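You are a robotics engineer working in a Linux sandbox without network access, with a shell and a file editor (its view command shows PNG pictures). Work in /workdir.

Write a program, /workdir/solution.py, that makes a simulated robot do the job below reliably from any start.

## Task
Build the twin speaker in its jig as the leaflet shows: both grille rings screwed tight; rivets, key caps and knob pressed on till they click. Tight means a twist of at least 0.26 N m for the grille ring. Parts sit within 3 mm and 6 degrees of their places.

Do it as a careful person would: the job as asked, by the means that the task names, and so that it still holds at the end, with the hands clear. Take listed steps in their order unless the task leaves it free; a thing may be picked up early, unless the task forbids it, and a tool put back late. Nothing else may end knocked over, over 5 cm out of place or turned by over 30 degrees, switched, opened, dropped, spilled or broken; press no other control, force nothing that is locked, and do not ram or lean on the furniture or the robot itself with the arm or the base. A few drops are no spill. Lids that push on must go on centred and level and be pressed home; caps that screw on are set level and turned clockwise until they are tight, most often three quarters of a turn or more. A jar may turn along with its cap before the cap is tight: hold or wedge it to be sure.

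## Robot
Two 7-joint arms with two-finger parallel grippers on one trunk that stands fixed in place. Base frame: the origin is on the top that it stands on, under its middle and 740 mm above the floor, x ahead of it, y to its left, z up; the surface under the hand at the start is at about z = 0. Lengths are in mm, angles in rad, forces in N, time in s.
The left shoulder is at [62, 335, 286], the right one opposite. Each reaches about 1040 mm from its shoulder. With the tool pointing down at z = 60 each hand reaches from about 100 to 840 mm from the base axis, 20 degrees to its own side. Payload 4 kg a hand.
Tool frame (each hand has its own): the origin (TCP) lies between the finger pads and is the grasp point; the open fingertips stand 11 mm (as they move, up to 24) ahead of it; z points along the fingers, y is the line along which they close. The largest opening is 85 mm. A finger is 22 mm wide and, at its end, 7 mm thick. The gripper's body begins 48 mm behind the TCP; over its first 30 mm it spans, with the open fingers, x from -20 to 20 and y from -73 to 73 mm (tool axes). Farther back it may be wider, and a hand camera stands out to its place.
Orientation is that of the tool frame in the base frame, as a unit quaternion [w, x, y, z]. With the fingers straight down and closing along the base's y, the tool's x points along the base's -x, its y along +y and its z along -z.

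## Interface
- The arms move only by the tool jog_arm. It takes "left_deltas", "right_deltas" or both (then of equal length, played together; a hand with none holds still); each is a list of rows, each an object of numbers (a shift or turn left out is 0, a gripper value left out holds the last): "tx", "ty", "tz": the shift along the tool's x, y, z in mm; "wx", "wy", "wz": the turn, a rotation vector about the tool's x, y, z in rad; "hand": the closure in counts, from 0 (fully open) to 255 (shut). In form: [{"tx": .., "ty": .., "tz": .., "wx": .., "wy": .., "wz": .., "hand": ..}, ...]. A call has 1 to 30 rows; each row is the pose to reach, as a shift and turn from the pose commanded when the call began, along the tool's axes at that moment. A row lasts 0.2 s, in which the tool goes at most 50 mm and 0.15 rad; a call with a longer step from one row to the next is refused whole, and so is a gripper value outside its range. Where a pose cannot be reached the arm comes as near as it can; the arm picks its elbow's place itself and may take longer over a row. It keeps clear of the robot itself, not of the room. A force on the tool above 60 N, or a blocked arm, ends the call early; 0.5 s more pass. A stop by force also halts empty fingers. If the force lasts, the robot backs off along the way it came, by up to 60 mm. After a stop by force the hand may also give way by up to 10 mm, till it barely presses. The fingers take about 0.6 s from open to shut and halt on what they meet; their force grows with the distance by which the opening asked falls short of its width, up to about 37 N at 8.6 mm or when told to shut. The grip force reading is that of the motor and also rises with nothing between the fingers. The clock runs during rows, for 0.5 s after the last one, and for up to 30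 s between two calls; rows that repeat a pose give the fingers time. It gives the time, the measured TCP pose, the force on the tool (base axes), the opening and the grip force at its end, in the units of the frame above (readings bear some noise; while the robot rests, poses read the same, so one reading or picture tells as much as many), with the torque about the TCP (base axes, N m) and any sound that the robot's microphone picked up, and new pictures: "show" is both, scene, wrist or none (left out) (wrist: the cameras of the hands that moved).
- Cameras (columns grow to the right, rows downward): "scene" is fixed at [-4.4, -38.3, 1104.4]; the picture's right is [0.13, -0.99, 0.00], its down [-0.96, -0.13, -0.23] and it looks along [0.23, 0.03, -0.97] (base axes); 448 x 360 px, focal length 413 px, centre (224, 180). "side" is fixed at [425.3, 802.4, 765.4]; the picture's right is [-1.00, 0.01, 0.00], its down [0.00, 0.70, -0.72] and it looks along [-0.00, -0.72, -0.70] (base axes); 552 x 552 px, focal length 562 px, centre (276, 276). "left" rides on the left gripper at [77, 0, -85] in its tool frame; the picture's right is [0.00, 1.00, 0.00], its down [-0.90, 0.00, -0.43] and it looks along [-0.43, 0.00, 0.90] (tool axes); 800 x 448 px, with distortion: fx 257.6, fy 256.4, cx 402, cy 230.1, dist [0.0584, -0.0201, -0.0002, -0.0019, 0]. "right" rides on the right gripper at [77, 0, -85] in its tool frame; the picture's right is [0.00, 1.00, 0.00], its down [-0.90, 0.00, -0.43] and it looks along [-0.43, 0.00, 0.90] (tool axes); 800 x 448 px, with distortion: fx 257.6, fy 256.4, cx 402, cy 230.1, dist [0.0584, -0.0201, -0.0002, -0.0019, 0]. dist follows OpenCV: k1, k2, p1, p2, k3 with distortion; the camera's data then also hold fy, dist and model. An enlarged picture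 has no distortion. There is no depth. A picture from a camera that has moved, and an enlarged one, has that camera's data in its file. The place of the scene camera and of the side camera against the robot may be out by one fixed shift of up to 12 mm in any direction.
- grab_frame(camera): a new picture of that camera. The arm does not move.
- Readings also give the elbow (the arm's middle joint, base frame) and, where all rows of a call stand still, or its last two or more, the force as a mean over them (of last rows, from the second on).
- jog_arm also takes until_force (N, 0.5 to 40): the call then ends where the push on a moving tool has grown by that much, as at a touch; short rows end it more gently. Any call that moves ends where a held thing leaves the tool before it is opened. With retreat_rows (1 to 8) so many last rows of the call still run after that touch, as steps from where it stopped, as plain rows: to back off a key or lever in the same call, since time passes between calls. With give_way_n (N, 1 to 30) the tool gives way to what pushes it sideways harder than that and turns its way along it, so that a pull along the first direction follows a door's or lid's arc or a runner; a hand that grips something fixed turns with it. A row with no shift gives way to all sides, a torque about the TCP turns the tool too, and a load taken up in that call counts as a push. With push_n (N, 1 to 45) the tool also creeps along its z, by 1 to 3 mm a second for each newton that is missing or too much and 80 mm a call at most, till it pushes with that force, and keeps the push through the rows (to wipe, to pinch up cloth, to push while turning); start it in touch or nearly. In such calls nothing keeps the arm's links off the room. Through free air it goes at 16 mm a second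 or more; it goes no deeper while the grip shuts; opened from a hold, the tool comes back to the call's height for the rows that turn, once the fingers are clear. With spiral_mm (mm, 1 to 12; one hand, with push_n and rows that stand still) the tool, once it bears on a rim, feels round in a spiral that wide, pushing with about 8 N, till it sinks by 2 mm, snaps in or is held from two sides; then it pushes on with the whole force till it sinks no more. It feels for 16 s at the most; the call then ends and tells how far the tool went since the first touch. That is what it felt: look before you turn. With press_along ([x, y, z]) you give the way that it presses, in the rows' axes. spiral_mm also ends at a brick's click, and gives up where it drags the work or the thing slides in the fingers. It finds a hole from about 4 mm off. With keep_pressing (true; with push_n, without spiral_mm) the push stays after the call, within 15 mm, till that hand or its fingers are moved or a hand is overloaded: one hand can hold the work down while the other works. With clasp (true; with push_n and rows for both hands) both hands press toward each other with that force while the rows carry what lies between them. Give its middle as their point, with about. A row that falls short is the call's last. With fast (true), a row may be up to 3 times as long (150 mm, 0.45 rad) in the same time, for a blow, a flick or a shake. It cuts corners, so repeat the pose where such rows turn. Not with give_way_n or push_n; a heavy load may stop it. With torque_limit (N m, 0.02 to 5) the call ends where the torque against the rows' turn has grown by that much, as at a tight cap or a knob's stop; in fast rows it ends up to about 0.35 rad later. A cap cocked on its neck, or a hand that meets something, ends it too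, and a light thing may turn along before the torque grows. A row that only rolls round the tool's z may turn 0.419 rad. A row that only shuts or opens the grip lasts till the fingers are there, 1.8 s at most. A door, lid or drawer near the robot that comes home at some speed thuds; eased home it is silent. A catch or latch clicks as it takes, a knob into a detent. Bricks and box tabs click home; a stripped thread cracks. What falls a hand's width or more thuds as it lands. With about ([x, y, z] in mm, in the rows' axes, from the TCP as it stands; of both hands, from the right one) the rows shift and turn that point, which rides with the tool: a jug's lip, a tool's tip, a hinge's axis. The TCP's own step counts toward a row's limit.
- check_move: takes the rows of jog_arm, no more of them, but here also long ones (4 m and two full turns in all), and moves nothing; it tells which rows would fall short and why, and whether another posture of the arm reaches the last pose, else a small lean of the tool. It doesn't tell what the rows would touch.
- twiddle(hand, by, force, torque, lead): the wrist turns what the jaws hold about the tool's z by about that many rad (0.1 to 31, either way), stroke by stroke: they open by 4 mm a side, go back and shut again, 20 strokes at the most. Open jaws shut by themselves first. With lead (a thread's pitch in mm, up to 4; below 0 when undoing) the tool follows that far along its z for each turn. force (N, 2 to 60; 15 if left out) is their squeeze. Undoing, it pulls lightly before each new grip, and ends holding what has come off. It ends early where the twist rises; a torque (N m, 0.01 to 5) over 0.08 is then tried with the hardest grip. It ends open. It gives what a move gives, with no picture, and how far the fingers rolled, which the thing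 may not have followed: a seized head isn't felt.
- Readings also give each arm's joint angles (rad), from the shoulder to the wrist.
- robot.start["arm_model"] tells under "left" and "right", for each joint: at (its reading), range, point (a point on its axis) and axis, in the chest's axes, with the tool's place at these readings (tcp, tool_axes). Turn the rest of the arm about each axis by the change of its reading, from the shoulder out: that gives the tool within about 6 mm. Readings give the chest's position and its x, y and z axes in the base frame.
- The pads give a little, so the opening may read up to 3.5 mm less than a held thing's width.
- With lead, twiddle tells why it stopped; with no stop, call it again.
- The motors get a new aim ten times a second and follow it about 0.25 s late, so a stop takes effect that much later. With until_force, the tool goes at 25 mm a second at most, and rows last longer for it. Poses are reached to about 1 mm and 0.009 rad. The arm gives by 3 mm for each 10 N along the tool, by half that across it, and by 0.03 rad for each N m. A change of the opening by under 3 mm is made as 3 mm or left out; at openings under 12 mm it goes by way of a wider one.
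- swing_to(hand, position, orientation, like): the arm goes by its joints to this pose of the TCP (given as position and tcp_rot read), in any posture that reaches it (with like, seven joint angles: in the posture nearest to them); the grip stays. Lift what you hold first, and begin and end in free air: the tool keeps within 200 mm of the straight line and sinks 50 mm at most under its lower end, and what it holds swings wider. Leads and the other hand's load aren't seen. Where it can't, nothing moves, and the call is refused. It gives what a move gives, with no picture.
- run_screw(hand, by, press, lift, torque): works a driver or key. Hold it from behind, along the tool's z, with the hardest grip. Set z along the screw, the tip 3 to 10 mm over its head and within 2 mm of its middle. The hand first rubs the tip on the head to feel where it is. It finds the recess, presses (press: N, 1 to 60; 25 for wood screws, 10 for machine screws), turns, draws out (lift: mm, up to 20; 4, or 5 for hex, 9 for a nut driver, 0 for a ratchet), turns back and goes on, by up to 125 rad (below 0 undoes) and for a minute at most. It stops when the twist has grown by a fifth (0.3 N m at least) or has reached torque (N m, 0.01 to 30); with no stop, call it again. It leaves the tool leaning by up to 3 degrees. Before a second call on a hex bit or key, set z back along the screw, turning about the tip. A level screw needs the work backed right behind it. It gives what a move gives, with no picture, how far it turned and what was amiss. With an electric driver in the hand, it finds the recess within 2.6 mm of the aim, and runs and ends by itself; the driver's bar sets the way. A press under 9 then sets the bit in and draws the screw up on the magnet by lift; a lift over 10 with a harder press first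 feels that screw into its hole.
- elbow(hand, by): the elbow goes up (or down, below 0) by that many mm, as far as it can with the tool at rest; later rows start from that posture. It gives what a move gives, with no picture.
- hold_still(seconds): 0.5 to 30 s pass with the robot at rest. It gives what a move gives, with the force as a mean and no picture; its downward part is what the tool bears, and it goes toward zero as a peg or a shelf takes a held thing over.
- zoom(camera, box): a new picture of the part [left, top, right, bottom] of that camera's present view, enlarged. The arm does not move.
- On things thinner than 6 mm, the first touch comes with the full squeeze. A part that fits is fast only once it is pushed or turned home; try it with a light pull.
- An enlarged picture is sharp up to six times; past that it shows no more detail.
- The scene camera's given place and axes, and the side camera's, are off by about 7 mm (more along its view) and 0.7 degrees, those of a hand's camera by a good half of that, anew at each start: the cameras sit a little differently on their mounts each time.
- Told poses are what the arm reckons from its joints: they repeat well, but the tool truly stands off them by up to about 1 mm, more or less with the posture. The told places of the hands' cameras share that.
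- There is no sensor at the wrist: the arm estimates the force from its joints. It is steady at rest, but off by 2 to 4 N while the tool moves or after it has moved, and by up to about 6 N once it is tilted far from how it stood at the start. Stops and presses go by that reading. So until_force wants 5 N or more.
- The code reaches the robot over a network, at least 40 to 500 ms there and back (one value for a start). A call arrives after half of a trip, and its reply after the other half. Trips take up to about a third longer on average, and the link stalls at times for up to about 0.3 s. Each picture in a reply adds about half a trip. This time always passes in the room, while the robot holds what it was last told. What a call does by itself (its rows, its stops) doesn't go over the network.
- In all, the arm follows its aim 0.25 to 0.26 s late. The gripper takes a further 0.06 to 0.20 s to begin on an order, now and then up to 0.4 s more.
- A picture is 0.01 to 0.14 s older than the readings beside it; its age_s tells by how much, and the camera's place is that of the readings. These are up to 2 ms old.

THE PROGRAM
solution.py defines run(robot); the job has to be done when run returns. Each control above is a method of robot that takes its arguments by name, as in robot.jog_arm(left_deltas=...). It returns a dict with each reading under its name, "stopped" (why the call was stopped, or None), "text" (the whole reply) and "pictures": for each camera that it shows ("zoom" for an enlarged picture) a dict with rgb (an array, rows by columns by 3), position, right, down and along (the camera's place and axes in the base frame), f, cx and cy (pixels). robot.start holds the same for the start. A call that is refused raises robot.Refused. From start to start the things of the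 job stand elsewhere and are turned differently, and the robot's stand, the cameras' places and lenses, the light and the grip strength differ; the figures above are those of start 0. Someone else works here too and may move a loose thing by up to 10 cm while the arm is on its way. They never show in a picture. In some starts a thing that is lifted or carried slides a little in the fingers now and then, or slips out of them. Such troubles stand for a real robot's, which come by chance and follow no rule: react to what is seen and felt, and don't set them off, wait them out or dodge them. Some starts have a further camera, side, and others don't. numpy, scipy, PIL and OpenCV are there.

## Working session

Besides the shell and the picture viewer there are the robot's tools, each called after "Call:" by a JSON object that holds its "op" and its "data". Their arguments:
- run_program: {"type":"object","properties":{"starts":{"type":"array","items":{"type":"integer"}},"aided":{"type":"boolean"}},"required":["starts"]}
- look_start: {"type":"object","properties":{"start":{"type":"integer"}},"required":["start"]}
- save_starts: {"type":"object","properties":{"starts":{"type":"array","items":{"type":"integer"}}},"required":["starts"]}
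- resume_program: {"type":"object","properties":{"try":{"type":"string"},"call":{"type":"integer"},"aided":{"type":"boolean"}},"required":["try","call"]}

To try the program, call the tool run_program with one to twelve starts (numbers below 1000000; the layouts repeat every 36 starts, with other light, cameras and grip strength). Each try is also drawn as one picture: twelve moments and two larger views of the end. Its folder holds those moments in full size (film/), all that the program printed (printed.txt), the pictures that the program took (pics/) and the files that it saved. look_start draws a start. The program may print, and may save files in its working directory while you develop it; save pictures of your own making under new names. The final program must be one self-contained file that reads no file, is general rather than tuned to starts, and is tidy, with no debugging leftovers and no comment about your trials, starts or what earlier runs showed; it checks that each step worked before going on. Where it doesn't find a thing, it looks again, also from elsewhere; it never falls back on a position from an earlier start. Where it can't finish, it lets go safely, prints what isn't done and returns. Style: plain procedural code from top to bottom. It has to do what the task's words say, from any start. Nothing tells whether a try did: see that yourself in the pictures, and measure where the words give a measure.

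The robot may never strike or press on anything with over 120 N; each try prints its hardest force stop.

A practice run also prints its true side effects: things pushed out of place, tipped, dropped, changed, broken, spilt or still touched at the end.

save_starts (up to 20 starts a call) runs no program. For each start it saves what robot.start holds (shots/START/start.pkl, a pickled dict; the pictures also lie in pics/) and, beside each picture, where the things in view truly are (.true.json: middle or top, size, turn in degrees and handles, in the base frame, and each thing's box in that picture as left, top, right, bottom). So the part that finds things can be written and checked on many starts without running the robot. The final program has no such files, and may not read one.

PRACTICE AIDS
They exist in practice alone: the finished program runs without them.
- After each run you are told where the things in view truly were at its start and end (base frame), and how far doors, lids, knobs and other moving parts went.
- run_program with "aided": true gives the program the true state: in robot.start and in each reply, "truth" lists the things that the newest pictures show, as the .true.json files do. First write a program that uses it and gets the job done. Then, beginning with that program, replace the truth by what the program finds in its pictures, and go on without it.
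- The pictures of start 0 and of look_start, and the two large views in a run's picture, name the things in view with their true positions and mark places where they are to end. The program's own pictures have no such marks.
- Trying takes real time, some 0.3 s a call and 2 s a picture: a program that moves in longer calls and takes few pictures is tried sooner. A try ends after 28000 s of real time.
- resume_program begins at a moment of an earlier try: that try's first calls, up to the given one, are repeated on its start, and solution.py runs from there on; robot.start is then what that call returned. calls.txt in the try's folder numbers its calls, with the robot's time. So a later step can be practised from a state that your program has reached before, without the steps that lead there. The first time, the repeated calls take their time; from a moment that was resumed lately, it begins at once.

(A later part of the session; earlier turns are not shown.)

```bash
cd /workdir; cat src/c_motion.py src/d_look.py
```

```text
# ---------------------------------------------------------------- the robot

HANDS = ("left", "right")
SIDE = {"left": 1, "right": -1}
DOWN = turn(Y * np.pi)
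UPPER_ARM, FOREARM, WRIST = 420.9, 314.4, 309.5
MOUNT = pose_of(Rotation.from_matrix([[0, -0.9015, -0.4328], [1, 0, 0], [0, -0.4328, 0.9015]]).as_matrix(), (77, 0, -85))
ROUTE_HEIGHTS = np.array([42, 60, 78, 96, 120, 150, 195, 255, 325])

cell = {}


def other(hand):
    return HANDS[hand == "left"]


def read(hand, name):
    return cell["reading"][f"{hand}_{name}"]


def tool(hand):
    w, x, y, z = read(hand, "tcp_rot")
    return pose_of(Rotation.from_quat([x, y, z, w]).as_matrix(), read(hand, "position"))


def shoulder(hand):
    return cell["shoulder"][hand]


def pointing_down(point, yaw, lean=0.0):
    return flat_pose(*point, yaw) @ turn(Y * lean) @ DOWN


def raised(pose, by):
    return shift(0, 0, by) @ pose


def backed_off(pose, by):
    """A tool pose moved as straight up as the fingers can go past what is between them."""
    return shift(*(by * unit(Z - pose[2, 1] * pose[:3, 1]))) @ pose


def joints_for(hand, pose):
    """The joint angles for a tool pose with the elbow up, or None where a joint has too little room left
    or the arm would brush the camera post."""
    wrist = apply(pose, -WRIST * Z) - shoulder(hand)
    bend = np.arccos(np.clip((wrist @ wrist - UPPER_ARM ** 2 - FOREARM ** 2) / (2 * UPPER_ARM * FOREARM), -1, 1))
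    bearing = np.arctan2(wrist[1], wrist[0])
    slope = np.arctan2(np.hypot(*wrist[:2]), wrist[2]) - np.arctan2(FOREARM * np.sin(bend), UPPER_ARM + FOREARM * np.cos(bend))
    local = (inverse(turn(Z * bearing) @ turn(Y * (slope + bend))) @ pose)[:3, :3]
    twist, nod, roll = np.arctan2(local[1, 2], local[0, 2]), np.arccos(np.clip(local[2, 2], -1, 1)), np.arctan2(-local[2, 1], local[2, 0])
    if not (0.45 < bend < 2.5 and 0.15 < nod < 1.97 and abs(twist) < 2.8 and abs(roll) < 2.85 and abs(bearing) < 2.4):
        return None
    if -SIDE[hand] * bearing > 1.3 and np.hypot(*wrist[:2]) > 420:
        return None
    return np.array([-SIDE[hand] * bearing, slope, 0, bend, SIDE[hand] * twist, nod, SIDE[hand] * roll])


def tool_at(hand, joints):
    pose = shift(*shoulder(hand)) @ turn(Z * -SIDE[hand] * joints[0])
    for length, nod, twist in zip((UPPER_ARM, FOREARM, WRIST), joints[1::2], joints[2::2]):
        pose = pose @ turn(Y * nod) @ flat_pose(0, 0, length, SIDE[hand] * twist)
    return pose @ turn(Z * np.pi)


def tip_of(width):
    """How far the fingertips stand ahead of the TCP at this opening."""
    return np.sqrt(57.5 ** 2 - (width / 2 - 5.7) ** 2) - 33.1


def counts_of(width):
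    return float(np.interp(width, [0, 6, 12.1, 18.2, 34.9, 52.3, 85.2], [255, 240, 220, 200, 150, 100, 0]))


def note(hand, reading, aim=None):
    """Rows count from the pose last commanded, which isn't told: it is reckoned from the moves,
    and held to the mean of the readings."""
    cell["reading"] = reading
    cell["heard"] += str(reading.get("heard", ""))
    error = np.eye(4) if aim is None else inverse(aim) @ tool(hand)
    error = np.r_[error[:3, 3], rotvec(error)]
    if aim is None or reading["stopped"] or np.linalg.norm(error * [1, 1, 1, 120, 120, 120]) > 2.5:
        cell["aim"][hand], cell["samples"][hand] = tool(hand), 0
    else:
        cell["samples"][hand] += 1
        cell["aim"][hand] = nudged(aim, error / min(cell["samples"][hand], 6))
    return reading


def move(hand, pose, width=None, pace=25.0, rests=0, **options):
    """Go straight to a pose at so many mm a row, and stay there for some more rows."""
    step = inverse(cell["aim"][hand]) @ pose
    step = np.r_[step[:3, 3], rotvec(step)]
    count = min(int(max(np.linalg.norm(step[:3]) / pace, np.linalg.norm(step[3:]) / 0.14)) + 1, 30 - rests)
    rows = [dict(zip(("tx", "ty", "tz", "wx", "wy", "wz"), map(float, step * min(k / count, 1))))
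            for k in range(1, count + rests + 1)]
    if width is not None:
        rows = [dict(row, hand=counts_of(width)) for row in rows]
    return note(hand, cell["robot"].jog_arm(**{hand + "_deltas": rows}, **options), None if "push_n" in options else pose)


def set_fingers(hand, width):
    move(hand, cell["aim"][hand], width)
    return read(hand, "width")


def swing(hand, pose):
    x, y, z, w = map(float, Rotation.from_matrix(pose[:3, :3]).as_quat())
    reading = cell["robot"].swing_to(hand=hand, position=pose[:3, 3].tolist(), orientation=[w, x, y, z],
                                     like=joints_for(hand, pose).tolist())
    cell["samples"][hand] = 1
    return note(hand, reading, pose)


# ---------------------------------------------------------------- room to move

def gripper_solids(width):
    """Wrist, cameras, palm, and each finger's links, bone and pad, as pairs of rectangles in the tool's frame."""
    tip, gap = tip_of(width), width / 2
    solids = [block(44, 44, -350, -100), block(32, 46, -125, -75, 70), block(22, 30, -135, -85, -42),
              block(30, 48, -190, -140, 65), block(38, 38, -100, -78), block(20, 73, -95, -62), block(20, 30, -62, -48)]
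    for side in (1, -1):
        solids += [np.vstack([rectangle(20, 36, -62, 0, side * 36), rectangle(20, 16, tip - 48, 0, side * (gap + 16))]),
                   np.vstack([rectangle(20, 16, tip - 48, 0, side * (gap + 16)), rectangle(13, 8, tip - 37, 0, side * (gap + 8))]),
                   np.vstack([rectangle(8, 5, tip - 38, 0, side * (gap + 10)), rectangle(8, 1, tip - 4, 0, side * (gap + 7))]),
                   block(11, 3.4, tip - 38, tip - 4, 0, side * (gap + 3.4)),
                   np.vstack([rectangle(11, 3.4, tip - 4, 0, side * (gap + 3.4)), rectangle(8, 3.4, tip, 0, side * (gap + 3.4))])]
    return solids


def gripper_points(width):
    """Points all over the gripper's surface, closest on the fingers."""
    clouds = []
    for solid in gripper_solids(width):
        corners = solid[[2, 3, 1, 0, 6, 7, 5, 4]].reshape(2, 2, 2, 3)
        spacing = np.interp(solid[:, 2].max(), [-100, -40, 0], [22, 9, 4])
        shares = [np.linspace(0, 1, int(size / spacing) + 2) for size in np.ptp(solid, axis=0)[::-1]]
        cloud = np.einsum("ai,bj,ck,ijkd->abcd", *(np.stack([1 - s, s], 1) for s in shares), corners)
        skin = np.ones(cloud.shape[:3], bool)
        skin[1:-1, 1:-1, 1:-1] = False
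        clouds.append(cloud[skin])
    return np.vstack(clouds)


def robot_pieces():
    """The arms' bases and the camera post between them."""
    base = shape_of([lathe([(48, 0), (48, 200)], count=20), lathe([(62, 200), (62, 345)], count=20)])
    post = shape_of([lathe([(52, 0), (52, 70)], count=20), block(85, 32, 60, 125, -20), block(60, 35, 125, 1000, -25)])
    return [(base, shift(*shoulder(hand)[:2], 0)) for hand in HANDS] + [(post, np.eye(4))]


def pieces_of(things):
    return [(SHAPES[thing["kind"]], thing["pose"]) for thing in things]


def known_pieces(leaving_out=None):
    return cell["room"] + pieces_of(t for t in cell["fixed"] + cell["built"] + cell["loose"] if t is not leaving_out)


def solids_of(pieces):
    """The pieces' convex solids with their bounds."""
    whole = joined(pieces)
    bounds = np.array([[whole["points"][index].min(0), whole["points"][index].max(0)] for index, _ in whole["bodies"]])
    return bounds, [planes for _, planes in whole["bodies"]]


def distances(points, solids, enough):
    """From each point to the nearest solid, as far as it is under enough; below 0 inside one."""
    bounds, planes = solids
    gaps = np.full(len(points), float(enough))
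    for k in np.flatnonzero(np.all((bounds[:, 0] < points.max(0) + enough) & (bounds[:, 1] > points.min(0) - enough), 1)):
        near = np.flatnonzero(np.all((points > bounds[k, 0] - enough) & (points < bounds[k, 1] + enough), 1))
        gaps[near] = np.minimum(gaps[near], (points[near] @ planes[k][:, :3].T + planes[k][:, 3]).max(1))
    return gaps


def clearance(points, solids, enough):
    return distances(points, solids, enough).min()


def filled(shape):
    """A shape's points, with more of them on the lines between the corners of its first solid."""
    corners = shape["points"][shape["bodies"][0][0]]
    corners = corners[::1 + len(corners) // 9]
    return np.vstack([shape["points"][::3]] + [(s * corners + (1 - s) * corners[:, None]).reshape(-1, 3) for s in (0.125, 0.25, 0.375, 0.5)])


def legs(hand, start, end, bulge):
    """The way between two poses as legs, each straight for the joints and hardly sagging. None if out of reach."""
    first, last = joints_for(hand, start), joints_for(hand, end)
    if first is None or last is None:
        return None
    way = [tool_at(hand, first + s * (last - first)) for s in np.linspace(0, 1, 2 * int(np.abs(last - first).max() / 0.14) + 3)]
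    off = (start[:3, 3] + end[:3, 3]) / 2 - way[len(way) // 2][:3, 3]
    if off[2] < 20 and np.linalg.norm(off) < bulge:
        return [way[:-1] + [end]]
    middle = shift(*off) @ way[len(way) // 2]
    if joints_for(hand, middle) is None:
        middle = raised(way[len(way) // 2], max(off[2], 0))
    halves = legs(hand, start, middle, bulge), legs(hand, middle, end, bulge)
    return halves[0] + halves[1] if all(halves) else None


def route_to(hand, pose):
    """The lowest clear way to a pose: up, and across in legs to above it. None where there is none."""
    points, held = gripper_points(read(hand, "width"))[::3], cell["held"][hand]
    solids = solids_of(known_pieces() + [(shape_of(gripper_solids(read(other(hand), "width"))), tool(other(hand)))])
    if held:
        points = np.vstack([points, apply(held["grip"], filled(SHAPES[held["kind"]]))])
    for room in (20, 10) if held else (32, 20, 10):
        starts, ends = ([raised(end, rise) for rise in np.unique(np.maximum(ROUTE_HEIGHTS - apply(end, points)[:, 2].min(), 0))
                         if clearance(apply(raised(end, rise), points), solids, room) >= room] for end in (tool(hand), pose))
        for start, end in sorted(product(starts, ends), key=lambda pair: pair[0][2, 3] ** 2 + pair[1][2, 3] ** 2):
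            for route in filter(None, (legs(hand, start, end, bulge) for bulge in (140, 25))):
                if all(clearance(apply(step, points), solids, room) >= room for leg in route for step in leg):
                    return route
    return None


def follow(hand, leg):
    """Swing along a leg. While the robot refuses that, as it may close to its own base, jog some of the way."""
    for pose in leg[3:-1:3] + leg[-1:]:
        try:
            return not swing(hand, leg[-1])["stopped"]
        except cell["robot"].Refused:
            if move(hand, pose)["stopped"]:
                return False
    return True


def travel(hand, pose):
    """Go to a pose by a clear way. Tells whether the hand got there."""
    route = route_to(hand, pose)
    if route is None:
        return False
    rise = route[0][0][2, 3] - tool(hand)[2, 3]
    if rise > 2 and move(hand, raised(tool(hand), rise))["stopped"]:
        return False
    if not all(follow(hand, leg) for leg in route):
        return False
    if route[-1][-1][2, 3] > pose[2, 3]:
        move(hand, pose, until_force=14)
    return np.linalg.norm(tool(hand)[:3, 3] - pose[:3, 3]) < 4


def rest_pose(hand):
    return pointing_down(shoulder(hand) * [1, 1, 0] + [340, 130 * SIDE[hand], 345], np.pi)


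def park(hand):
    return np.linalg.norm(tool(hand)[:3, 3] - rest_pose(hand)[:3, 3]) < 10 or travel(hand, rest_pose(hand))


# ---------------------------------------------------------------- the hand cameras

def finger_shape(width):
    """The finger pads as the hand's camera sees them."""
    tip, angles = tip_of(width), np.linspace(0, np.pi / 2, 6)
    corner = np.stack([6.8 + 4.2 * np.cos(angles), tip - 6 + 6 * np.sin(angles)], 1)
    outline = np.vstack([[[11, tip - 37.4]], corner, (corner * [-1, 1])[::-1], [[-11, tip - 37.4]]])
    solids, lines = [], []
    for side in (1, -1):
        inner, seam, outer = (np.insert(outline, 1, side * (width / 2 + depth), 1) for depth in (0, 1.44, 6.53))
        solids.append(np.vstack([inner, outer]))
        lines += [seam[:7], outer[:7], np.array([seam[0], outer[0]])]
    return shape_of(solids, (), lines)


def view_from(hand, picture):
    return {"hand": hand, "tool": tool(hand), "pose": tool(hand) @ cell["mount"][hand], "rgb": picture["rgb"],
            "f": picture["f"], "fy": picture.get("fy", picture["f"]), "cx": picture["cx"], "cy": picture["cy"],
            "dist": picture.get("dist"), "memo": {}, "covers": [(shape_of(gripper_solids(read(hand, "width"))[6:]), tool(hand))]}


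def enlarge(hand, middle, power):
    half = np.array([400, 224]) / np.clip(power, 1, 6)
    middle = np.clip(middle, half, [800, 448] - half)
    box = [float(v) for v in np.r_[middle - half, middle + half]]
    return view_from(hand, cell["robot"].zoom(camera=hand, box=box)["pictures"]["zoom"])


def reduced(view, scale):
    scale = min(round(16 * scale) / 16, 1)
    rgb = cv2.resize(view["rgb"], None, fx=scale, fy=scale, interpolation=cv2.INTER_AREA)
    return dict(view, rgb=rgb, f=view["f"] * scale, fy=view["fy"] * scale, memo={},
                cx=(view["cx"] + 0.5) * scale - 0.5, cy=(view["cy"] + 0.5) * scale - 0.5)


def look(hand, points, margin, covers=()):
    """An enlarged picture of these points, with a margin in mm round them, at five pixels to the mm at most.
    covers are (shape, pose) pairs that may hide something in it."""
    lens = view_from(hand, cell["lens"][hand])
    around = margin * np.array([X, -X, Y, -Y]) @ lens["pose"][:3, :3].T
    pixels = project(lens, (np.reshape(points, (-1, 1, 3)) + around).reshape(-1, 3))
    low, high = np.clip(pixels.min(0), 0, [800, 448]), np.clip(pixels.max(0), 0, [800, 448])
    view = enlarge(hand, (low + high) / 2, np.min([800, 448] / np.maximum(high - low, 1)))
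    view["covers"] += covers
    return reduced(view, 5 * np.linalg.norm(np.reshape(points, (-1, 3)).mean(0) - view["pose"][:3, 3]) / view["f"])


def looking_at(point, distance, yaw, lean=0.0):
    """The tool pose whose camera sees the point straight along the tool's z."""
    return pointing_down(point, yaw, lean) @ shift(-77, 0, 85 - distance)


def points_of(thing):
    return apply(thing["pose"], SHAPES[thing["kind"]]["points"])


def sighting(shape, poses, view, span, step, freedom):
    """Fit a shape, and give some of its points with the pixels where they show."""
    pose, found = refine(shape, search(shape, poses, view, span, step), [view], freedom, (6, 4, 3, 2, 2))
    points = edge_points(shape, pose, view, 120)[0]
    return {"view": view, "points": points, "pixels": project(view, apply(pose, points)), "found": found}


def solve_mount(housings, fingers, housing):
    """The camera's place on the hand, and the housing's, that explain the good sightings best."""
    housings, fingers = ([s for s in group if s["found"] > 0.88 * max(t["found"] for t in group)] for group in (housings, fingers))

    def errors(x):
        mount, place = nudged(MOUNT, x[:6]), nudged(housing, [*x[6:9], 0, 0, x[9]])
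        gaps = [project(dict(s["view"], pose=s["view"]["tool"] @ mount), apply(place, s["points"])) - s["pixels"] for s in housings]
        gaps += [project(dict(s["view"], pose=mount), s["points"]) - s["pixels"] for s in fingers]
        return np.r_[np.vstack(gaps).ravel(), x[:6] / [2, 2, 2, 0.004, 0.004, 0.004], 3 * place[2, 3]]

    x = least_squares(errors, np.zeros(10), x_scale=[1, 1, 1, 0.01, 0.01, 0.01, 1, 1, 1, 0.01], loss="soft_l1").x
    return nudged(MOUNT, x[:6]), nudged(housing, [*x[6:9], 0, 0, x[9]])


def fit_mount(housing_views, finger_views, housing):
    """Fit the housing and the fingers, coarsely and then finely. Also gives the worst share of edges found."""
    mount, pads = MOUNT, finger_shape(85.2)
    for span, steps in ((20, (-1, 0, 1)), (6, (0,)), (3, (0,))):
        poses = [housing @ flat_pose(0, 0, 6 * i, 0.02 * j) for i in steps for j in steps]
        housings = [sighting(SHAPES["housing"], poses, dict(view, pose=view["tool"] @ mount), span, max(span / 12, 0.75),
                             [4, 4, 4, 0.007, 0.007, 0.01]) for view in housing_views]
        poses = [shift(0, 0, z) for z in np.arange(-4, 5) * span / 10]
        fingers = [sighting(pads, poses, dict(view, pose=mount, covers=[]), span / 2, max(span / 30, 0.3),
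                            [2, 2, 2, 0.005, 0.005, 0.01]) for view in finger_views]
        mount, housing = solve_mount(housings, fingers, housing)
        log('calib', np.array([s['found'] for s in housings+fingers]), (inverse(MOUNT)@mount)[:3,3], 1e3*rotvec(inverse(MOUNT)@mount), housing[:3,3], round(1e3*yaw_of(housing),1))  #DBG
    return mount, housing, min(np.median([s["found"] for s in group]) for group in (housings, fingers))


def calibrate(hand):
    """Learn how the camera sits on the hand, from the housing seen from several sides and from the fingers."""
    housing = cell["housing"]
    toward = housing["pose"][:3, 3] - shoulder(hand)
    housing_views, finger_views = [], []
    for rolls in ((-2.3, -0.9, 0.7, 2.3), (1.5, 0, -1.5)):
        for k, roll in enumerate(rolls):
            pose = looking_at(apply(housing["pose"], 35 * Z), (340, 230)[k % 2], np.arctan2(toward[1], toward[0]) + np.pi + roll)
            if travel(hand, pose @ shift(25, 0, 0)):
                housing_views.append(look(hand, points_of(housing), 15))
                if k % 2 == 0:
                    finger_views.append(look(hand, apply(tool(hand), finger_shape(85.2)["points"]), 4))
        if len(housing_views) >= 3 and finger_views:
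            mount, pose, found = fit_mount(housing_views, finger_views, housing["pose"])
            if found > 0.7:
                cell["mount"][hand], housing["pose"] = mount, pose
                return True
    return False
```

```bash
cd /workdir; cat src/e_find.py src/e_lost.py
```

```text
# ---------------------------------------------------------------- finding things

def white_balance(views):
    """Gains that give the blue mat its usual colour."""
    pixels = np.vstack([cv2.blur(view["rgb"].astype(np.float32), (5, 5))[::4, ::4].reshape(-1, 3) for view in views])
    bluish = np.log((pixels[:, 2] + 4) / (pixels[:, 0] + 4))
    split = (np.percentile(bluish, 10) + 3 * np.percentile(bluish, 88)) / 4
    return np.float32([70, 90, 115]) / np.median(pixels[bluish > split], 0)


def colour_mask(view, colour):
    if "colours" not in view["memo"]:
        levels = np.log(cv2.GaussianBlur(view["rgb"].astype(np.float32), (0, 0), 1.0) * cell["gain"][view["hand"]] + 4)
        red, blue, light = levels[..., 0] - levels[..., 1], levels[..., 2] - levels[..., 1], np.exp(levels.mean(2))
        view["memo"]["colours"] = {
            "teal": (red < -0.38) & (blue > 0.03) & (blue < 0.33), "green": (red < -0.2) & (blue < 0.0), "blue": blue > 0.4,
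            "orange": (red > 0.3) & (blue < -0.25), "red": (red > 0.35) & (blue > -0.2), "yellow": (blue < -0.45) & (red < 0.3),
            "light": (light > 128) & (np.abs(red + 0.03) < 0.11) & (np.abs(blue - 0.03) < 0.12),
            "grey": (light > 100) & (np.abs(red + 0.06) < 0.1) & (np.abs(blue - 0.07) < 0.11),
            "dark": (light < 40) | (light < 64) & (red > -0.18) & (blue > -0.02) & (blue < 0.2)}
    return view["memo"]["colours"][colour]


def silhouette(view, pieces, margin=0):
    """The pixels that these (shape, pose) pairs fill, widened by a margin in pixels."""
    mask = np.zeros(view["rgb"].shape[:2], np.uint8)
    for shape, pose in pieces:
        points = apply(pose, shape["points"])
        pixels, ahead = project(view, points), apply(inverse(view["pose"]), points)[:, 2] > 15
        for index, _ in shape["bodies"]:
            if ahead[index].sum() > 2:
                cv2.fillConvexPoly(mask, cv2.convexHull(np.rint(pixels[index][ahead[index]]).astype(np.int32)), 1)
    return cv2.dilate(mask, np.ones((2 * margin + 1, 2 * margin + 1), np.uint8)) > 0


def patches(view, kind, known):
    """Places (x, y, yaw) where a patch of this kind's colour and size shows, apart from the known pieces."""
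    colour, half_x, half_y, height, _ = LOOKS[kind]
    step = np.clip(min(half_x, half_y) / 6, 1.25, 4)
    mask = (colour_mask(view, colour) & ~silhouette(view, known + view["covers"], 2)).astype(np.uint8)
    (x0, y0), (x1, y1) = cell["table"]
    eye = view["pose"][:3, 3]
    low, high = np.maximum([x0, y0], eye[:2] - 1.3 * eye[2]), np.minimum([x1, y1], eye[:2] + 1.3 * eye[2])
    if np.any(high - low < 10 * step):
        return []
    grid = np.stack(np.meshgrid(np.arange(low[0], high[0], step), np.arange(low[1], high[1], step), [height]), -1)[:, :, 0]
    pixels = project(view, grid)
    plan = (sample(mask * 255, pixels) > 127) & in_picture(view, pixels, 0)
    outlines = cv2.findContours(plan.astype(np.uint8), cv2.RETR_EXTERNAL, cv2.CHAIN_APPROX_SIMPLE)[0]
    if colour in ("teal", "green", "orange"):
        outlines = [cv2.convexHull(outline) for outline in outlines]
    filled = cv2.drawContours(np.zeros(plan.shape, np.uint8), outlines, -1, 1, -1)
    depth = cv2.distanceTransform(filled, cv2.DIST_L2, 5) * step
    least = min(half_x, half_y)
    count, labels = cv2.connectedComponents((depth > 0.6 * least).astype(np.uint8))
    places = []
    for label in range(1, count):
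        core = labels == label
        if depth[core].max() < 1.45 * least + 2:
            (x, y), (along, across), angle = cv2.minAreaRect(grid[core][:, :2].astype(np.float32))
            if abs(max(along, across) - min(along, across) - 2 * abs(half_x - half_y)) < 0.7 * max(half_x, half_y) + 12:
                places.append((x, y, np.radians(angle) + np.pi / 2 * ((along > across) != (half_x > half_y))))
    return places


def look_alikes(kind, pose, by):
    """The pose, those turned a little from it, and the quarter turns of a part that is nearly square."""
    quarters = {"amplifier board": 4, "felt pad": 2}.get(kind, 1)
    return [pose @ turn(Z * (k * np.pi / 2 + side * by)) for k in range(quarters) for side in (0, -1, 1)[:1 + 2 * bool(LOOKS[kind][4])]]


def resting_poses(kind, x, y, yaw):
    """The ways that a part may rest round a patch: a rivet stands on its head or lies, all else stands."""
    if kind != "push rivet":
        return look_alikes(kind, flat_pose(x, y, 0, yaw), 4 / LOOKS[kind][2])
    return [shift(x, y, 23) @ DOWN] + [flat_pose(x, y, height, k * np.pi / 6) @ turn(Y * tilt) @ shift(0, 0, -16)
                                       for k in range(12) for tilt, height in ((np.pi / 2, 7), (1.87, 8.7))]


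def standing(pose):
    return abs(pose[2, 2]) > 0.99999


def freedom_of(kind, pose, lift=0.0, nod=0.03):
    """How far a resting part may be off along and about its axes."""
    spin = bool(LOOKS[kind][4])
    return [3, 3, lift, 0, 0, 0.1 * spin] if standing(pose) else [2, 2, 2, nod, nod, 0.03 * spin]


def likeness(kind, pose, view, known):
    """From 0 to 1, how well the colours in and round a part's outline agree with it."""
    shape, free = SHAPES[kind], ~silhouette(view, known + view["covers"], 1)
    inside = silhouette(view, [(shape, pose)])
    band = silhouette(view, [(shape, pose)], 2 + int(0.12 * np.sqrt(inside.sum()))) & ~silhouette(view, [(shape, pose)], 1)
    mask = colour_mask(view, LOOKS[kind][0])
    if (inside & free).sum() < 25 or not (band & free).any():
        return 0.0
    return min(mask[inside & free].mean() / COLOUR_SHARES.get(kind, 0.8), 1) * (1 - mask[band & free].mean())


def fit_part(kind, starts, views, known, span):
    """The best fit of a part near any of the starting poses, and its score from 0 to 1."""
    shape = SHAPES[kind]
    views = [dict(view, covers=view["covers"] + known) for view in views]
    first = views[0]
    step = max(np.linalg.norm(starts[0][:3, 3] - first["pose"][:3, 3]) / first["f"] * 1.5, span / 14)
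    best = (0.0, starts[0])
    for _, pose in ranked(shape, starts, [first], span, step)[:4]:
        pose, found = refine(shape, pose, views, freedom_of(kind, pose, nod=0.17), (4, 3, 2, 2), 300)
        score = found * np.mean([likeness(kind, pose, view, known) for view in views]) * (1 if standing(pose) else 0.92)
        if score > best[0]:
            best = (score, pose)
    return best


def near_pieces(pieces, point, reach):
    return [(shape, pose) for shape, pose in pieces
            if np.linalg.norm(apply(pose, shape["points"])[:, :2] - point[:2], axis=1).min() < reach]


def find_kind(kind, views, known):
    """All that looks like this kind in the pictures, the likeliest first."""
    size = max(LOOKS[kind][1:3])
    sightings = [(np.array(place), view) for view in views for place in patches(view, kind, known)]
    sightings.sort(key=lambda s: np.linalg.norm(s[0][:2] - s[1]["pose"][:2, 3])
                   + 600 * np.mean(~uncovered(s[1], circle(1.3 * size, 0, *s[0][:2]), s[1]["covers"])) ** 0.25)
    things, tried = [], []
    for place, view in sightings:
        if sum(np.linalg.norm(place[:2] - spot) < size for spot in tried) > 1 or any(
                np.linalg.norm(place[:2] - t["pose"][:2, 3]) < size + 4 and t["score"] > 0.6 for t in things):
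            continue
        tried.append(place[:2])
        seeing = [view] + [v for p, v in sightings if v is not view and np.linalg.norm(p[:2] - place[:2]) < size + 4][:1]
        score, pose = fit_part(kind, resting_poses(kind, *place), seeing, near_pieces(known, place, size + 120), 5 + size / 6)
        things.append({"kind": kind, "pose": pose, "score": score})
    things.sort(key=lambda t: 0.3 * sum(np.linalg.norm(middle_of(t)[:2] - spot) < size + 4 for spot in cell["in vain"]) - t["score"])
    return [t for k, t in enumerate(things)
            if all(np.linalg.norm(middle_of(t) - middle_of(u)) > 1.6 * min(LOOKS[kind][1:3]) for u in things[:k])]


def middle_in(kind):
    return Z * SHAPES[kind]["points"][:, 2].max() / 2


def middle_of(thing):
    return apply(thing["pose"], middle_in(thing["kind"]))


def radius_of(kind):
    return np.linalg.norm(SHAPES[kind]["points"] - middle_in(kind), axis=1).max()


def find_leaflet(views, housing):
    """The leaflet leans somewhere behind the housing: find where its white margin stands out best."""
    up, across = np.array([0.49, 0, 0.87]), np.linspace(-200, 200, 15)[:, None] * Y
    sides = np.vstack([side * Y + np.linspace(15, 150, 8)[:, None] * up / 211 for side in (1, -1)])
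    inside = np.vstack([across + 6 * up, sides * [211, 206, 211]])
    outside = np.vstack([across - 7 * X, sides * [211, 220, 211]])
    places = np.stack(np.meshgrid(np.arange(140, 340, 4), np.arange(-120, 121, 6), [0]), -1).reshape(-1, 1, 3) + housing[:3, 3]
    best = (-np.inf, None)
    for yaw in np.arange(-0.21, 0.22, 0.03):
        scores = 0
        for view in views:
            pixels = [project(view, places + apply(turn(Z * yaw), points)) for points in (inside, outside)]
            white = cv2.GaussianBlur(colour_mask(view, "light").astype(np.float32), (0, 0), 2)
            seen = in_picture(view, pixels[0]) & in_picture(view, pixels[1])
            scores = scores + ((sample(white, pixels[0]) - sample(white, pixels[1])) * seen).sum(1)
        if scores.max() > best[0]:
            best = (scores.max(), flat_pose(*places[scores.argmax(), 0], yaw))
    return {"kind": "leaflet", "pose": best[1], "score": best[0] / len(inside)}


def survey_views(hand, places, height):
    views = []
    for x, y in places:
        if travel(hand, looking_at((x, y * SIDE[hand], 0), height, np.pi)):
            views.append(enlarge(hand, (400, 140), 1.6))
    return views


def wanted(kind):
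    return sum(step[0] == kind for step in STEPS) - sum(thing["kind"] == kind for thing in cell["built"])


def loose(kind):
    return [thing for thing in cell["loose"] if thing["kind"] == kind]


def missing(kind):
    return len(loose(kind)) < wanted(kind)


def sort_out(views):
    """Find the loose parts in the pictures, the large ones first. Tells whether all were there."""
    known = cell["room"] + pieces_of(cell["fixed"] + cell["built"])
    cell["loose"] = []
    for kind in LOOKS:
        count = wanted(kind) if kind != "rack" else 1
        if kind != "housing" and count:
            things = [thing for thing in find_kind(kind, views, known)[:count] if thing["score"] > 0.45]
            cell["loose"] += things
            known = known + pieces_of(things)
    log('survey', [(t['kind'], middle_of(t).round().tolist(), round(float(t['score']), 2)) for t in cell['loose']])  #DBG
    return not any(map(missing, GRIPS))


# ---------------------------------------------------------------- finding a part that has fallen or been moved
# It may lie any way up, on the table or on anything else, so it is sought in space, in three pictures at once.

def attitudes(kind):
    """The ways that a part may lie, as poses with its middle at the origin."""
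    period = LOOKS[kind][4]
    tilts = {"front panel": (0, 0.2), "amplifier board": (0, 0.4, 0.8)}.get(kind, np.arange(4 if period else 7) * np.pi / 6)
    spins = np.arange(0, period - 0.01, np.pi / (14 if kind == "front panel" else 8)) if period else (0,)
    counts = [max(round(12 * np.sin(tilt)), 6) if np.sin(tilt) > 0.1 else 1 for tilt in tilts]
    return [turn(Z * (2 * np.pi * k / count)) @ turn(Y * tilt) @ turn(Z * spin) @ shift(*-middle_in(kind))
            for tilt, count in zip(tilts, counts) for k in range(count) for spin in spins]


def with_novelty(view, known):
    """The picture, with the edges that the known pieces account for played down."""
    novelty, whole = np.ones(view["rgb"].shape[:2], np.float32), joined(known)
    for pixel in project(view, edge_points(whole, np.eye(4), view, 20000)[0]):
        cv2.circle(novelty, tuple(np.rint(pixel).astype(int).tolist()), 2, 0.3, -1)
    return dict(view, novelty=novelty, memo={}, covers=view["covers"] + known)


def tint(kind, view, points):
    """From 0.4 to 1, how much of a part's colour shows round each of these points."""
    blur = 0.6 * min(LOOKS[kind][1:3]) * scale_at(view, points.mean(0))
    share = cv2.GaussianBlur(colour_mask(view, LOOKS[kind][0]).astype(np.float32), (0, 0), blur)
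    return 0.4 + 0.6 * np.minimum(sample(share, project(view, points)) / (0.6 * COLOUR_SHARES.get(kind, 0.8)), 1)


def sweep(kind, views, places, step):
    """For a few of the places, where the part's outline and colour show best, its likeliest poses there."""
    shape, middle, turns = SHAPES[kind], places.mean(0), attitudes(kind)
    scores = np.zeros((len(turns), len(places)), np.float32)
    for view in views:
        maps, spots = edge_maps(view, 0.6 * step * scale_at(view, middle)), project(view, places)[:, None].astype(np.float32)
        sizes = np.float32(view["f"] / scale_at(view, middle) / apply(inverse(view["pose"]), places)[:, 2:, None])
        weights = tint(kind, view, places) * in_picture(view, spots[:, 0])
        for k, attitude in enumerate(turns):
            pose = shift(*middle) @ attitude
            points, normals, _ = edge_points(shape, pose, dict(view, covers=[]), 30 + 1.5 * radius_of(kind))
            outline = np.float32(project(view, apply(pose, points)) - project(view, middle))
            scores[k] += weights * edge_scores(maps, spots + sizes * outline, normals)
    groups = []
    while len(groups) < 5 and scores.max() > 0:
        near = np.linalg.norm(places - places[scores.max(0).argmax()], axis=1) < 0.4 * radius_of(kind) + 4
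        groups.append([shift(*places[near][scores[k, near].argmax()]) @ turns[k] for k in np.argsort(-scores[:, near].max(1))[:8]])
        scores[:, near] = 0
    return groups


def close_in(kind, poses, views, step):
    """Better the poses in ever finer steps, and give the best as a thing with a score from 0 to 1."""
    shape, spin, radius = SHAPES[kind], bool(LOOKS[kind][4]), radius_of(kind)
    centring = shift(*middle_in(kind))
    finest = 2.5 / scale_at(views[0], apply(poses[0], middle_in(kind)))
    while step > finest:
        turns = [np.eye(4)] + [turn(side * axis * min(0.9 * step / radius, 0.2)) for axis in (X, Y, Z)[:2 + spin] for side in (1, -1)]
        step /= 2
        poses = [pose @ centring @ by @ inverse(centring) for pose in poses for by in turns]
        poses = [pose for _, pose in ranked(shape, poses, views, 2 * step, step, (X, Y, Z))[:5]]
    if not spin:
        poses = poses[:4] + [poses[0] @ centring @ DOWN @ inverse(centring)]
    things = []
    for pose in poses:
        pose, found = refine(shape, pose, views, [3, 3, 3, 0.15, 0.15, 0.15 * spin], (5, 4, 3, 2, 2), 300)
        shares = [colour_mask(view, LOOKS[kind][0])[silhouette(view, [(shape, pose)])] for view in views]
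        colour = min(np.median([share.sum() / (share.size + 1) for share in shares]) / COLOUR_SHARES.get(kind, 0.8), 1)
        things.append({"kind": kind, "pose": pose, "score": found * (0.5 + 0.5 * colour), "strayed": True})
    return max(things, key=lambda thing: thing["score"] + 0.03 * (thing["pose"][2, 2] < -0.7 and kind in (*STEMS, "knob")))


def strays(kind, views, point, reach):
    """What looks like a part of this kind near a point, and isn't a known one, the likeliest first."""
    radius, known = radius_of(kind), near_pieces(known_pieces(), point, reach + 150)
    step = max(radius / 7, reach / 60)
    line = np.arange(-reach, reach + step, step)
    places = np.stack(np.meshgrid(point[0] + line, point[1] + line, np.arange(5, 100, 1.5 * step)), -1).reshape(-1, 3)
    places = places[np.linalg.norm(places[:, :2] - point[:2], axis=1) < reach + step]
    gaps = np.minimum(distances(places, solids_of(known_pieces()), 0.5 * radius + 7), places[:, 2])
    places = places[(gaps > 4 - radius / 3) & (gaps < 0.45 * radius + 6)]
    views = [with_novelty(view, known) if known else view for view in views]
    things = [close_in(kind, poses, views, step) for poses in sweep(kind, views, places, step)]
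    others = [middle_of(t) for t in cell["built"] + cell["loose"] if radius_of(t["kind"]) < 2 * radius and t["kind"] != "rack"]
    things = [t for t in things if all(np.linalg.norm(middle_of(t) - middle) > 7 for middle in others) and points_of(t)[:, 2].min() > -5]
    log('strays', [(middle_of(t).round().tolist(), round(float(tilt_of(t['pose'])), 2), round(float(t['score']), 2)) for t in things])  #DBG
    return sorted(things, key=lambda thing: -thing["score"])


def look_round(point, reach):
    """Pictures of all within reach of a point, from three sides."""
    for hand in sorted(HANDS, key=lambda hand: np.linalg.norm(tool(hand)[:2, 3] - point[:2])):
        toward, views = point - shoulder(hand), []
        set_fingers(hand, 85)
        park(other(hand))
        for roll in (-2.0, 0, 2.0):
            poses = [looking_at(point, 185 + 0.5 * reach + rise, np.arctan2(toward[1], toward[0]) + np.pi + roll + by) @ shift(85, 0, 0)
                     for rise in (0, 60, 140) for by in (0, 0.6, -0.6)]
            if any(travel(hand, pose) for pose in poses):
                views.append(look(hand, point, reach))
        [keep(f'f{len(cell["built"])}_{k}', v) for k, v in enumerate(views)]  #DBG
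        if len(views) > 1:
            return views
    return []


def find_again(kind, point, reach):
    """Seek a part round a point, and make sure of it from close by. Tells whether it was found."""
    point = np.array([point[0], point[1], 25.0])
    log('find again', kind, point, reach)  #DBG
    views = look_round(point, reach + 0.6 * radius_of(kind))
    for guess in strays(kind, views, point, reach)[:3] if views else ():
        views = look_round(middle_of(guess), radius_of(kind) + 20)
        for thing in strays(kind, views, middle_of(guess), 0.15 * radius_of(kind) + 6)[:1] if views else ():
            if thing["score"] > 0.5:
                pose = thing["pose"]
                if tilt_of(pose) < 0.07 and np.ptp(apply(pose, rectangle(*LOOKS[kind][1:3], 0))[:, 2]) < 3 and pose[2, 3] < 2.5:
                    thing["pose"] = flat_pose(*pose[:2, 3], 0, yaw_of(pose))
                cell["loose"].append(thing)
                return True
    cell["in vain"].append(point[:2])
    return False
```

```bash
cd /workdir; cat src/f_plan.py src/g_hand.py
```

```text
# ---------------------------------------------------------------- choosing grips
# A grip is a tool pose in the part's frame, with the width between the fingers.

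def symmetries(kind):
    period = LOOKS[kind][4] or np.pi / 12
    return [turn(Z * angle) for angle in np.arange(round(2 * np.pi / period)) * period]


def grip_at(point, width, yaw=0.0, lean=0.0):
    """The grip whose fingertips come down to a point. A leaning finger does so with its lower corner."""
    pose = pointing_down((*point[:2], 0), yaw, lean) @ shift(-4 * np.sign(lean), 0, 5 - tip_of(width))
    return raised(pose, point[2] - apply(pose, finger_shape(width)["points"])[:, 2].min()), width


def building_grips(kind):
    return [grip_at((*at, tip), width, yaw) for at, yaws, width, tip, _ in GRIPS[kind] for yaw in yaws]


def moving_grips(kind, leans):
    return [grip_at((*at, tip), width, yaw, lean) for at, yaws, width, *tips in GRIPS[kind]
            for tip in set(tips) for yaw in yaws for lean in leans]


def turning_grips(kind):
    """Grips from the underside, which leave the top to the other hand."""
    if kind not in TURNING:
        return []
    width, reach, _ = TURNING[kind]
    grips = [DOWN @ grip_at((0, 0, -reach), width, 0, lean)[0] for lean in (0, 0.3, -0.3, 0.5, -0.5, 0.9, 1.25, np.pi / 2)]
    return [(grip, width) for grip in grips + [grip @ shift(0, 0, -2.5) for grip in grips[-2:]]]


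def any_grips(kind):
    """Grips from all sides, also off the fingers' middle and on a small part's ends, to get it out of a tight place."""
    if kind in ("amplifier board", "front panel"):
        return moving_grips(kind, (0, 0.45, -0.45))
    length = 2 * middle_in(kind)[2]
    axes = [(flat_pose(*at, (tip + length) / 2, yaw), width) for at, yaws, width, tip, _ in GRIPS[kind] for yaw in yaws]
    axes += [(shift(*middle_in(kind)) @ turn(X * side * np.pi / 2), length) for side in (1, -1) if kind in PUSH_FITS]
    return [(axis @ pointing_down((0, 0, 0), 0, lean) @ shift(aside, 0, depth - tip_of(width)), width) for axis, width in axes
            for lean in np.arange(16 if width != length else 1) * np.pi / 8 for aside in (0, 7, -7) for depth in (5.5, 3)]


def pose_cost(hand, pose, points, solids):
    """How awkward a tool pose is for the arm and for lack of room; infinite where it won't do."""
    joints = joints_for(hand, pose)
    if joints is None or joints_for(hand, raised(pose, 80)) is None or pose[1, 3] * SIDE[hand] < -290:
        return np.inf
    if np.any(apply(pose, points)[:, 2] < np.interp(points[:, 2], [-30, 0], [6, 0])):
        return np.inf
    room = clearance(apply(raised(pose, 3), points), solids, 14)
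    if room < 1.5 or any(clearance(apply(backed_off(pose, by), points[::2]), solids, least) < least for by, least in ((20, 1), (60, 8))):
        return np.inf
    tried = sum(np.linalg.norm(pose[:3, 3] - old[:3, 3]) < 12 and np.linalg.norm(rotvec(inverse(old) @ pose)) < 0.6 for old in cell["failed"])
    return 40 / room + 0.3 * joints[6] ** 2 + 2 * (joints[3] - 1.7) ** 2 + 15 * tried


def best_pose(hand, poses, opening, solids, extra):
    points = gripper_points(opening)
    costs = [pose_cost(hand, pose, points, solids) + extra(pose) if extra(pose) < np.inf else np.inf for pose in poses]
    return min(costs), poses[int(np.argmin(costs))]


def placing_pose(hand, kind, place, grip, width):
    """The best tool pose for building a part in, with the camera over the housing if it can be."""
    middle = cell["housing"]["pose"][:2, 3]
    return best_pose(hand, [place @ twin @ grip for twin in symmetries(kind)], width + 5, solids_of(known_pieces()),
                     lambda pose: np.linalg.norm(apply(pose, 77 * X)[:2] - middle) / 30)


def best_first(plans):
    return sorted((plan for plan in plans if plan["cost"] < np.inf), key=lambda plan: plan["cost"])


def leaning_cost(pose):
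    lean = np.pi - tilt_of(pose)
    return 20 * lean if lean < 1.0 else np.inf


def picking_plans(thing, grips, **purpose):
    """Ways for either hand to take a part with one of these grips, the best first."""
    plans, solids = [], solids_of(known_pieces(thing))
    for hand, (grip, width) in product(HANDS, grips):
        poses = [thing["pose"] @ twin @ grip for twin in symmetries(thing["kind"])]
        for room, extra in ((12, 0), (6, 12)):
            cost, pose = best_pose(hand, poses, min(width + room, 85), solids, leaning_cost)
            plans.append({"cost": cost + extra, "hand": hand, "thing": thing, "grip": inverse(thing["pose"]) @ pose,
                          "width": width, "opening": min(width + room, 85), **purpose})
            if cost < 20:
                break
    return best_first(plans)


def direct_plans(thing, place):
    """Ways to take a part that also suit its place, or that let the other hand take it over, the best first."""
    plans = picking_plans(thing, building_grips(thing["kind"]))
    for plan in plans:
        plan["cost"] += placing_pose(plan["hand"], thing["kind"], place, plan["grip"], plan["width"])[0]
    return best_first(plans) or picking_plans(thing, turning_grips(thing["kind"]), hand_over=True)


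def free_places(kind, solids):
    """Poses on the table for a part, the roomiest and nearest to the housing first."""
    middle = cell["housing"]["pose"][:3, 3]
    spots = np.array([(x, y, 5.0) for x in range(200, 640, 25) for y in middle[1] + np.arange(-450, 451, 25)])
    costs = np.hypot(spots[:, 0] - 400, spots[:, 1] - middle[1]) / 12 - distances(spots, solids, radius_of(kind) + 55)
    return [flat_pose(*spots[k, :2], 0, yaw) for k in np.argsort(costs)[:40] for yaw in np.arange(8) * np.pi / 4]


def places_for(hand, kind, grip, width, attitude):
    """The free places where this hand can set a part down with this grip, that way up."""
    solids, points = solids_of(known_pieces()), gripper_points(min(width + 12, 85))
    attitude = pose_of(attitude[:3, :3]) @ shift(*-middle_in(kind))
    resting = raised(attitude, -apply(attitude, SHAPES[kind]["points"])[:, 2].min())
    return (place @ resting for place in free_places(kind, solids) if pose_cost(hand, place @ resting @ grip, points, solids) < 9)


def standing_plan(thing, place):
    """A way to take a part, leaning if need be, and stand it where it can be built in from. None where there is none."""
    for leans in ((0,), (0.3, -0.3), (0.45, -0.45), (0.62, -0.62), (0.8,)) if thing["kind"] != "push rivet" else ():
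        for plan in picking_plans(thing, moving_grips(thing["kind"], leans))[:3]:
            for spot in places_for(plan["hand"], thing["kind"], plan["grip"], plan["width"], np.eye(4)):
                if direct_plans(dict(thing, pose=spot), place):
                    return dict(plan, spot=spot)
    return None


def freeing_plan(thing):
    """A way to get a part into the open, as it lies. None where there is none."""
    kind = thing["kind"]
    for plan in picking_plans(thing, any_grips(kind))[:6]:
        for spot in places_for(plan["hand"], kind, plan["grip"], plan["width"], thing["pose"]):
            return dict(plan, spot=spot)
    return None


def plan_for(kind, place):
    """The best way to get a part of this kind nearer to its place; one that has strayed goes first. None where there is none."""
    for strayed in (True, False):
        things = [thing for thing in loose(kind) if ("strayed" in thing) == strayed]
        plans = chain(best_first(plan for thing in things for plan in direct_plans(thing, place)),
                      (standing_plan(thing, place) for thing in things), map(freeing_plan, things))
        for plan in filter(None, plans):
            return plan
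    return None


# ---------------------------------------------------------------- taking and carrying

def lose_track(thing):
    cell["loose"] = [t for t in cell["loose"] if t is not thing]
    cell["last seen"] = middle_of(thing)


def holding(hand):
    """Whether the fingers still have their part. One that has slipped out is struck off."""
    held = cell["held"][hand]
    if held and (read(hand, "width") < held["read"] / 2 or read(hand, "finger_force") < 8):
        log('LOST', held['kind']); brief(hand)  #DBG
        lose_track({"kind": held["kind"], "pose": tool(hand) @ held["grip"]})
        cell["held"][hand] = None
    return cell["held"][hand] is not None


def grasp(hand, kind, pose, width):
    """Shut the fingers on a part that stands at this pose. Tells whether they met its width."""
    before, opening = read(hand, "width"), set_fingers(hand, 0)
    brief(hand)  #DBG
    if not (width / 3 if kind == "felt pad" else width - 4) < opening < width + 2.5:
        set_fingers(hand, before)
        return False
    grip = inverse(tool(hand)) @ pose
    cell["held"][hand] = {"kind": kind, "grip": grip, "first grip": grip, "width": width, "read": opening}
    return True


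def sight(plan):
    """Look at a part from two places, and end just over it. Tells whether it lies as planned."""
    hand, thing = plan["hand"], plan["thing"]
    kind, shape, before = thing["kind"], SHAPES[thing["kind"]], thing["pose"]
    points, solids = gripper_points(plan["opening"]), solids_of(known_pieces())
    vantages = [raised(before @ plan["grip"], 70 + LOOKS[kind][2] / 2) @ shift(-back, 0, 0) for back in (65, 35, 0)]
    vantage = next((v for v in vantages if joints_for(hand, v) is not None and clearance(apply(v, points), solids, 15) >= 15), vantages[-1])
    if not travel(hand, vantage):
        log('no way to vantage')  #DBG
        return False
    known = near_pieces(known_pieces(thing), middle_of(thing), LOOKS[kind][2] + 80)
    views = [look(hand, points_of(thing), 14, known)]
    starts = look_alikes(kind, before, 0.04) if standing(before) else [before]
    fits = [refine(shape, start, views, freedom_of(kind, before))
            for _, start in ranked(shape, starts, views, 3 if "strayed" in thing else 8, 0.6)[:4]]
    pose, found = max(fits, key=lambda fit: fit[1])
    keep(f'take{len(cell["built"])}a', views[0]); log('look1', kind, round(found, 2), pose[:3, 3] - before[:3, 3], round(float(np.linalg.norm(rotvec(inverse(before) @ pose))), 2))  #DBG
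    if found < (0.5 if "strayed" in thing else 0.68):
        lose_track(thing)
        return False
    thing["pose"] = pose
    if np.linalg.norm(rotvec(inverse(before) @ pose)) > 0.6:
        return False
    if move(hand, backed_off(pose @ plan["grip"], 35 + 20 * (not standing(before))), until_force=14)["stopped"]:
        return False
    views.append(look(hand, points_of(thing), 6, known))
    pose = refine(shape, pose, views, freedom_of(kind, before, 1.0), (8, 6, 4, 3, 2, 2))[0]
    found = refine(shape, pose, views[1:], [0.1] * 3 + [0] * 3, (2,))[1]
    keep(f'take{len(cell["built"])}b', views[1]); log('look2', kind, round(found, 2), pose[:3, 3] - thing['pose'][:3, 3], pose[:3, 3])  #DBG
    if found < 0.4:
        lose_track(thing)
        return False
    thing["pose"] = raised(pose, 0.4 * (before[2, 3] - pose[2, 3]))
    return True


def take(plan):
    """Close the fingers on a part and lift it. Tells whether they hold it."""
    hand, thing = plan["hand"], plan["thing"]
    set_fingers(hand, plan["opening"])
    if not (park(other(hand)) and sight(plan)):
        return False
    goal = thing["pose"] @ plan["grip"]
    move(hand, goal, pace=4, until_force=9)
    off = (inverse(tool(hand)) @ goal)[:3, 3]
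    if np.linalg.norm(off) > 3 or not grasp(hand, thing["kind"], goal @ shift(0, -off[1], 0) @ inverse(plan["grip"]), plan["width"]):
        log('no grasp', off)  #DBG
        move(hand, backed_off(goal, 45), pace=10)
        return False
    lose_track(thing)
    move(hand, raised(goal, 35), pace=10, until_force=25)
    return holding(hand)


def fit_held(hand):
    """See how the part sits in the fingers, where it may have slid or turned. Tells whether it is still held."""
    if not holding(hand):
        return False
    held = cell["held"][hand]
    tip = shift(0, 0, tip_of(held["width"]) - 4)
    shape = joined([(SHAPES[held["kind"]], inverse(tip) @ held["first grip"])])
    if held["kind"] == "felt pad":
        shape = shape_of([shape["points"] * [1, read(hand, "width") / held["width"], 1]])
    frame, last = tool(hand) @ tip, tool(hand) @ held["grip"] @ inverse(held["first grip"]) @ tip
    view = look(hand, apply(frame, shape["points"]), 8)
    keep(f'held{len(cell["built"])}', view)  #DBG
    yaws = (-0.04, 0, 0.04) if held["kind"] == "front panel" else (0,)
    stubby = held["kind"] in (*STEMS, "knob")
    freedom = [2, 0.5, 3, 0, 0, 0] if stubby else [3, 1, 3, 0.03, 0.1, 0.05]
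    starts = [nudged(frame, [*(-slide * frame[2, :3]), 0, nod, yaw]) for slide in (0, 2.5, 5)
              for nod in np.arange(-3, 4) * 0.06 if nod == 0 or not stubby for yaw in yaws]
    starts = [frame, last] + [pose for _, pose in ranked(shape, starts, [view], 3, 0.75, (frame[:3, 0], frame[:3, 1]))[:4]]
    pose, found = max((refine(shape, start, [view], freedom, (9, 6, 4, 3, 2, 2)) for start in starts), key=lambda fit: fit[1])
    log('held', round(found, 2), (inverse(frame) @ pose)[:3, 3], 1e3 * rotvec(inverse(frame) @ pose))  #DBG
    if found > 0.55:
        moved = inverse(frame) @ pose
        # A small part's distance from the camera shows poorly: along that line, keep near to how it was taken.
        ray, trust = unit(apply(inverse(frame), view["pose"][:3, 3])), np.array([2, 2, 0.45])
        along = -(trust * ray) @ moved[:3, 3] / (trust @ ray ** 2 + (min(LOOKS[held["kind"]][1:3]) / 15) ** 2)
        held["grip"] = tip @ shift(*(along * ray)) @ moved @ inverse(tip) @ held["first grip"]
    return holding(hand)


def let_go(hand, room):
    """Open the fingers by so much and lift them clear."""
    set_fingers(hand, min(cell["held"][hand]["width"] + room, 85))
    cell["held"][hand] = None
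    move(hand, backed_off(tool(hand), 40), pace=10)


def set_down(hand, spot):
    """Put the held part on the table. Tells whether it got there."""
    held = cell["held"][hand]
    if not (travel(hand, raised(spot @ inverse(held["grip"]), 25)) and fit_held(hand)):
        return False
    goal = spot @ inverse(held["grip"])
    if not move(hand, raised(goal, 6), pace=5, until_force=8)["stopped"]:
        move(hand, raised(goal, -4), pace=1, until_force=6)
    log('set down', spot[:3, 3], (inverse(goal) @ tool(hand))[:3, 3])  #DBG
    if not holding(hand):
        return False
    let_go(hand, 12)
    thing = {"kind": held["kind"], "pose": spot}
    cell["loose"].append(thing)
    if not standing(spot):
        lose_track(thing)
    return True


def hand_over(giver):
    """Turn a part over: the other hand takes it by its top. Tells whether that hand has it."""
    taker, held = other(giver), cell["held"][giver]
    kind, twins = held["kind"], symmetries(held["kind"])
    meet = shift(*cell["housing"]["pose"][:2, 3], 0) @ shift(140, 0, 125) @ turn(X * SIDE[giver] * np.pi / 2) @ shift(0, 0, -23)
    cost, pose = best_pose(giver, [meet @ twin @ inverse(held["grip"]) for twin in twins], held["width"], solids_of(known_pieces()),
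                           lambda pose: 20 * (pose[2, 2] - pose[2, 0]))
    if not (cost < np.inf and travel(giver, pose) and fit_held(giver)):
        return False
    part = tool(giver) @ held["grip"]
    grip, width = grip_at((0, 0, TURNING[kind][2]), GRIPS[kind][0][2])
    goal = max((part @ twin @ grip for twin in twins), key=lambda pose: pose[2, 0])
    set_fingers(taker, width + 12)
    if not (travel(taker, goal @ shift(0, 0, -50)) and holding(giver)):
        return False
    if not move(taker, goal, pace=3, until_force=8)["stopped"] and holding(giver) and grasp(taker, kind, part, width):
        set_fingers(giver, held["width"] + 18)
        cell["held"][giver] = None
    move(taker, goal @ shift(0, 0, -50), pace=10)
    return holding(taker) and park(giver)
```

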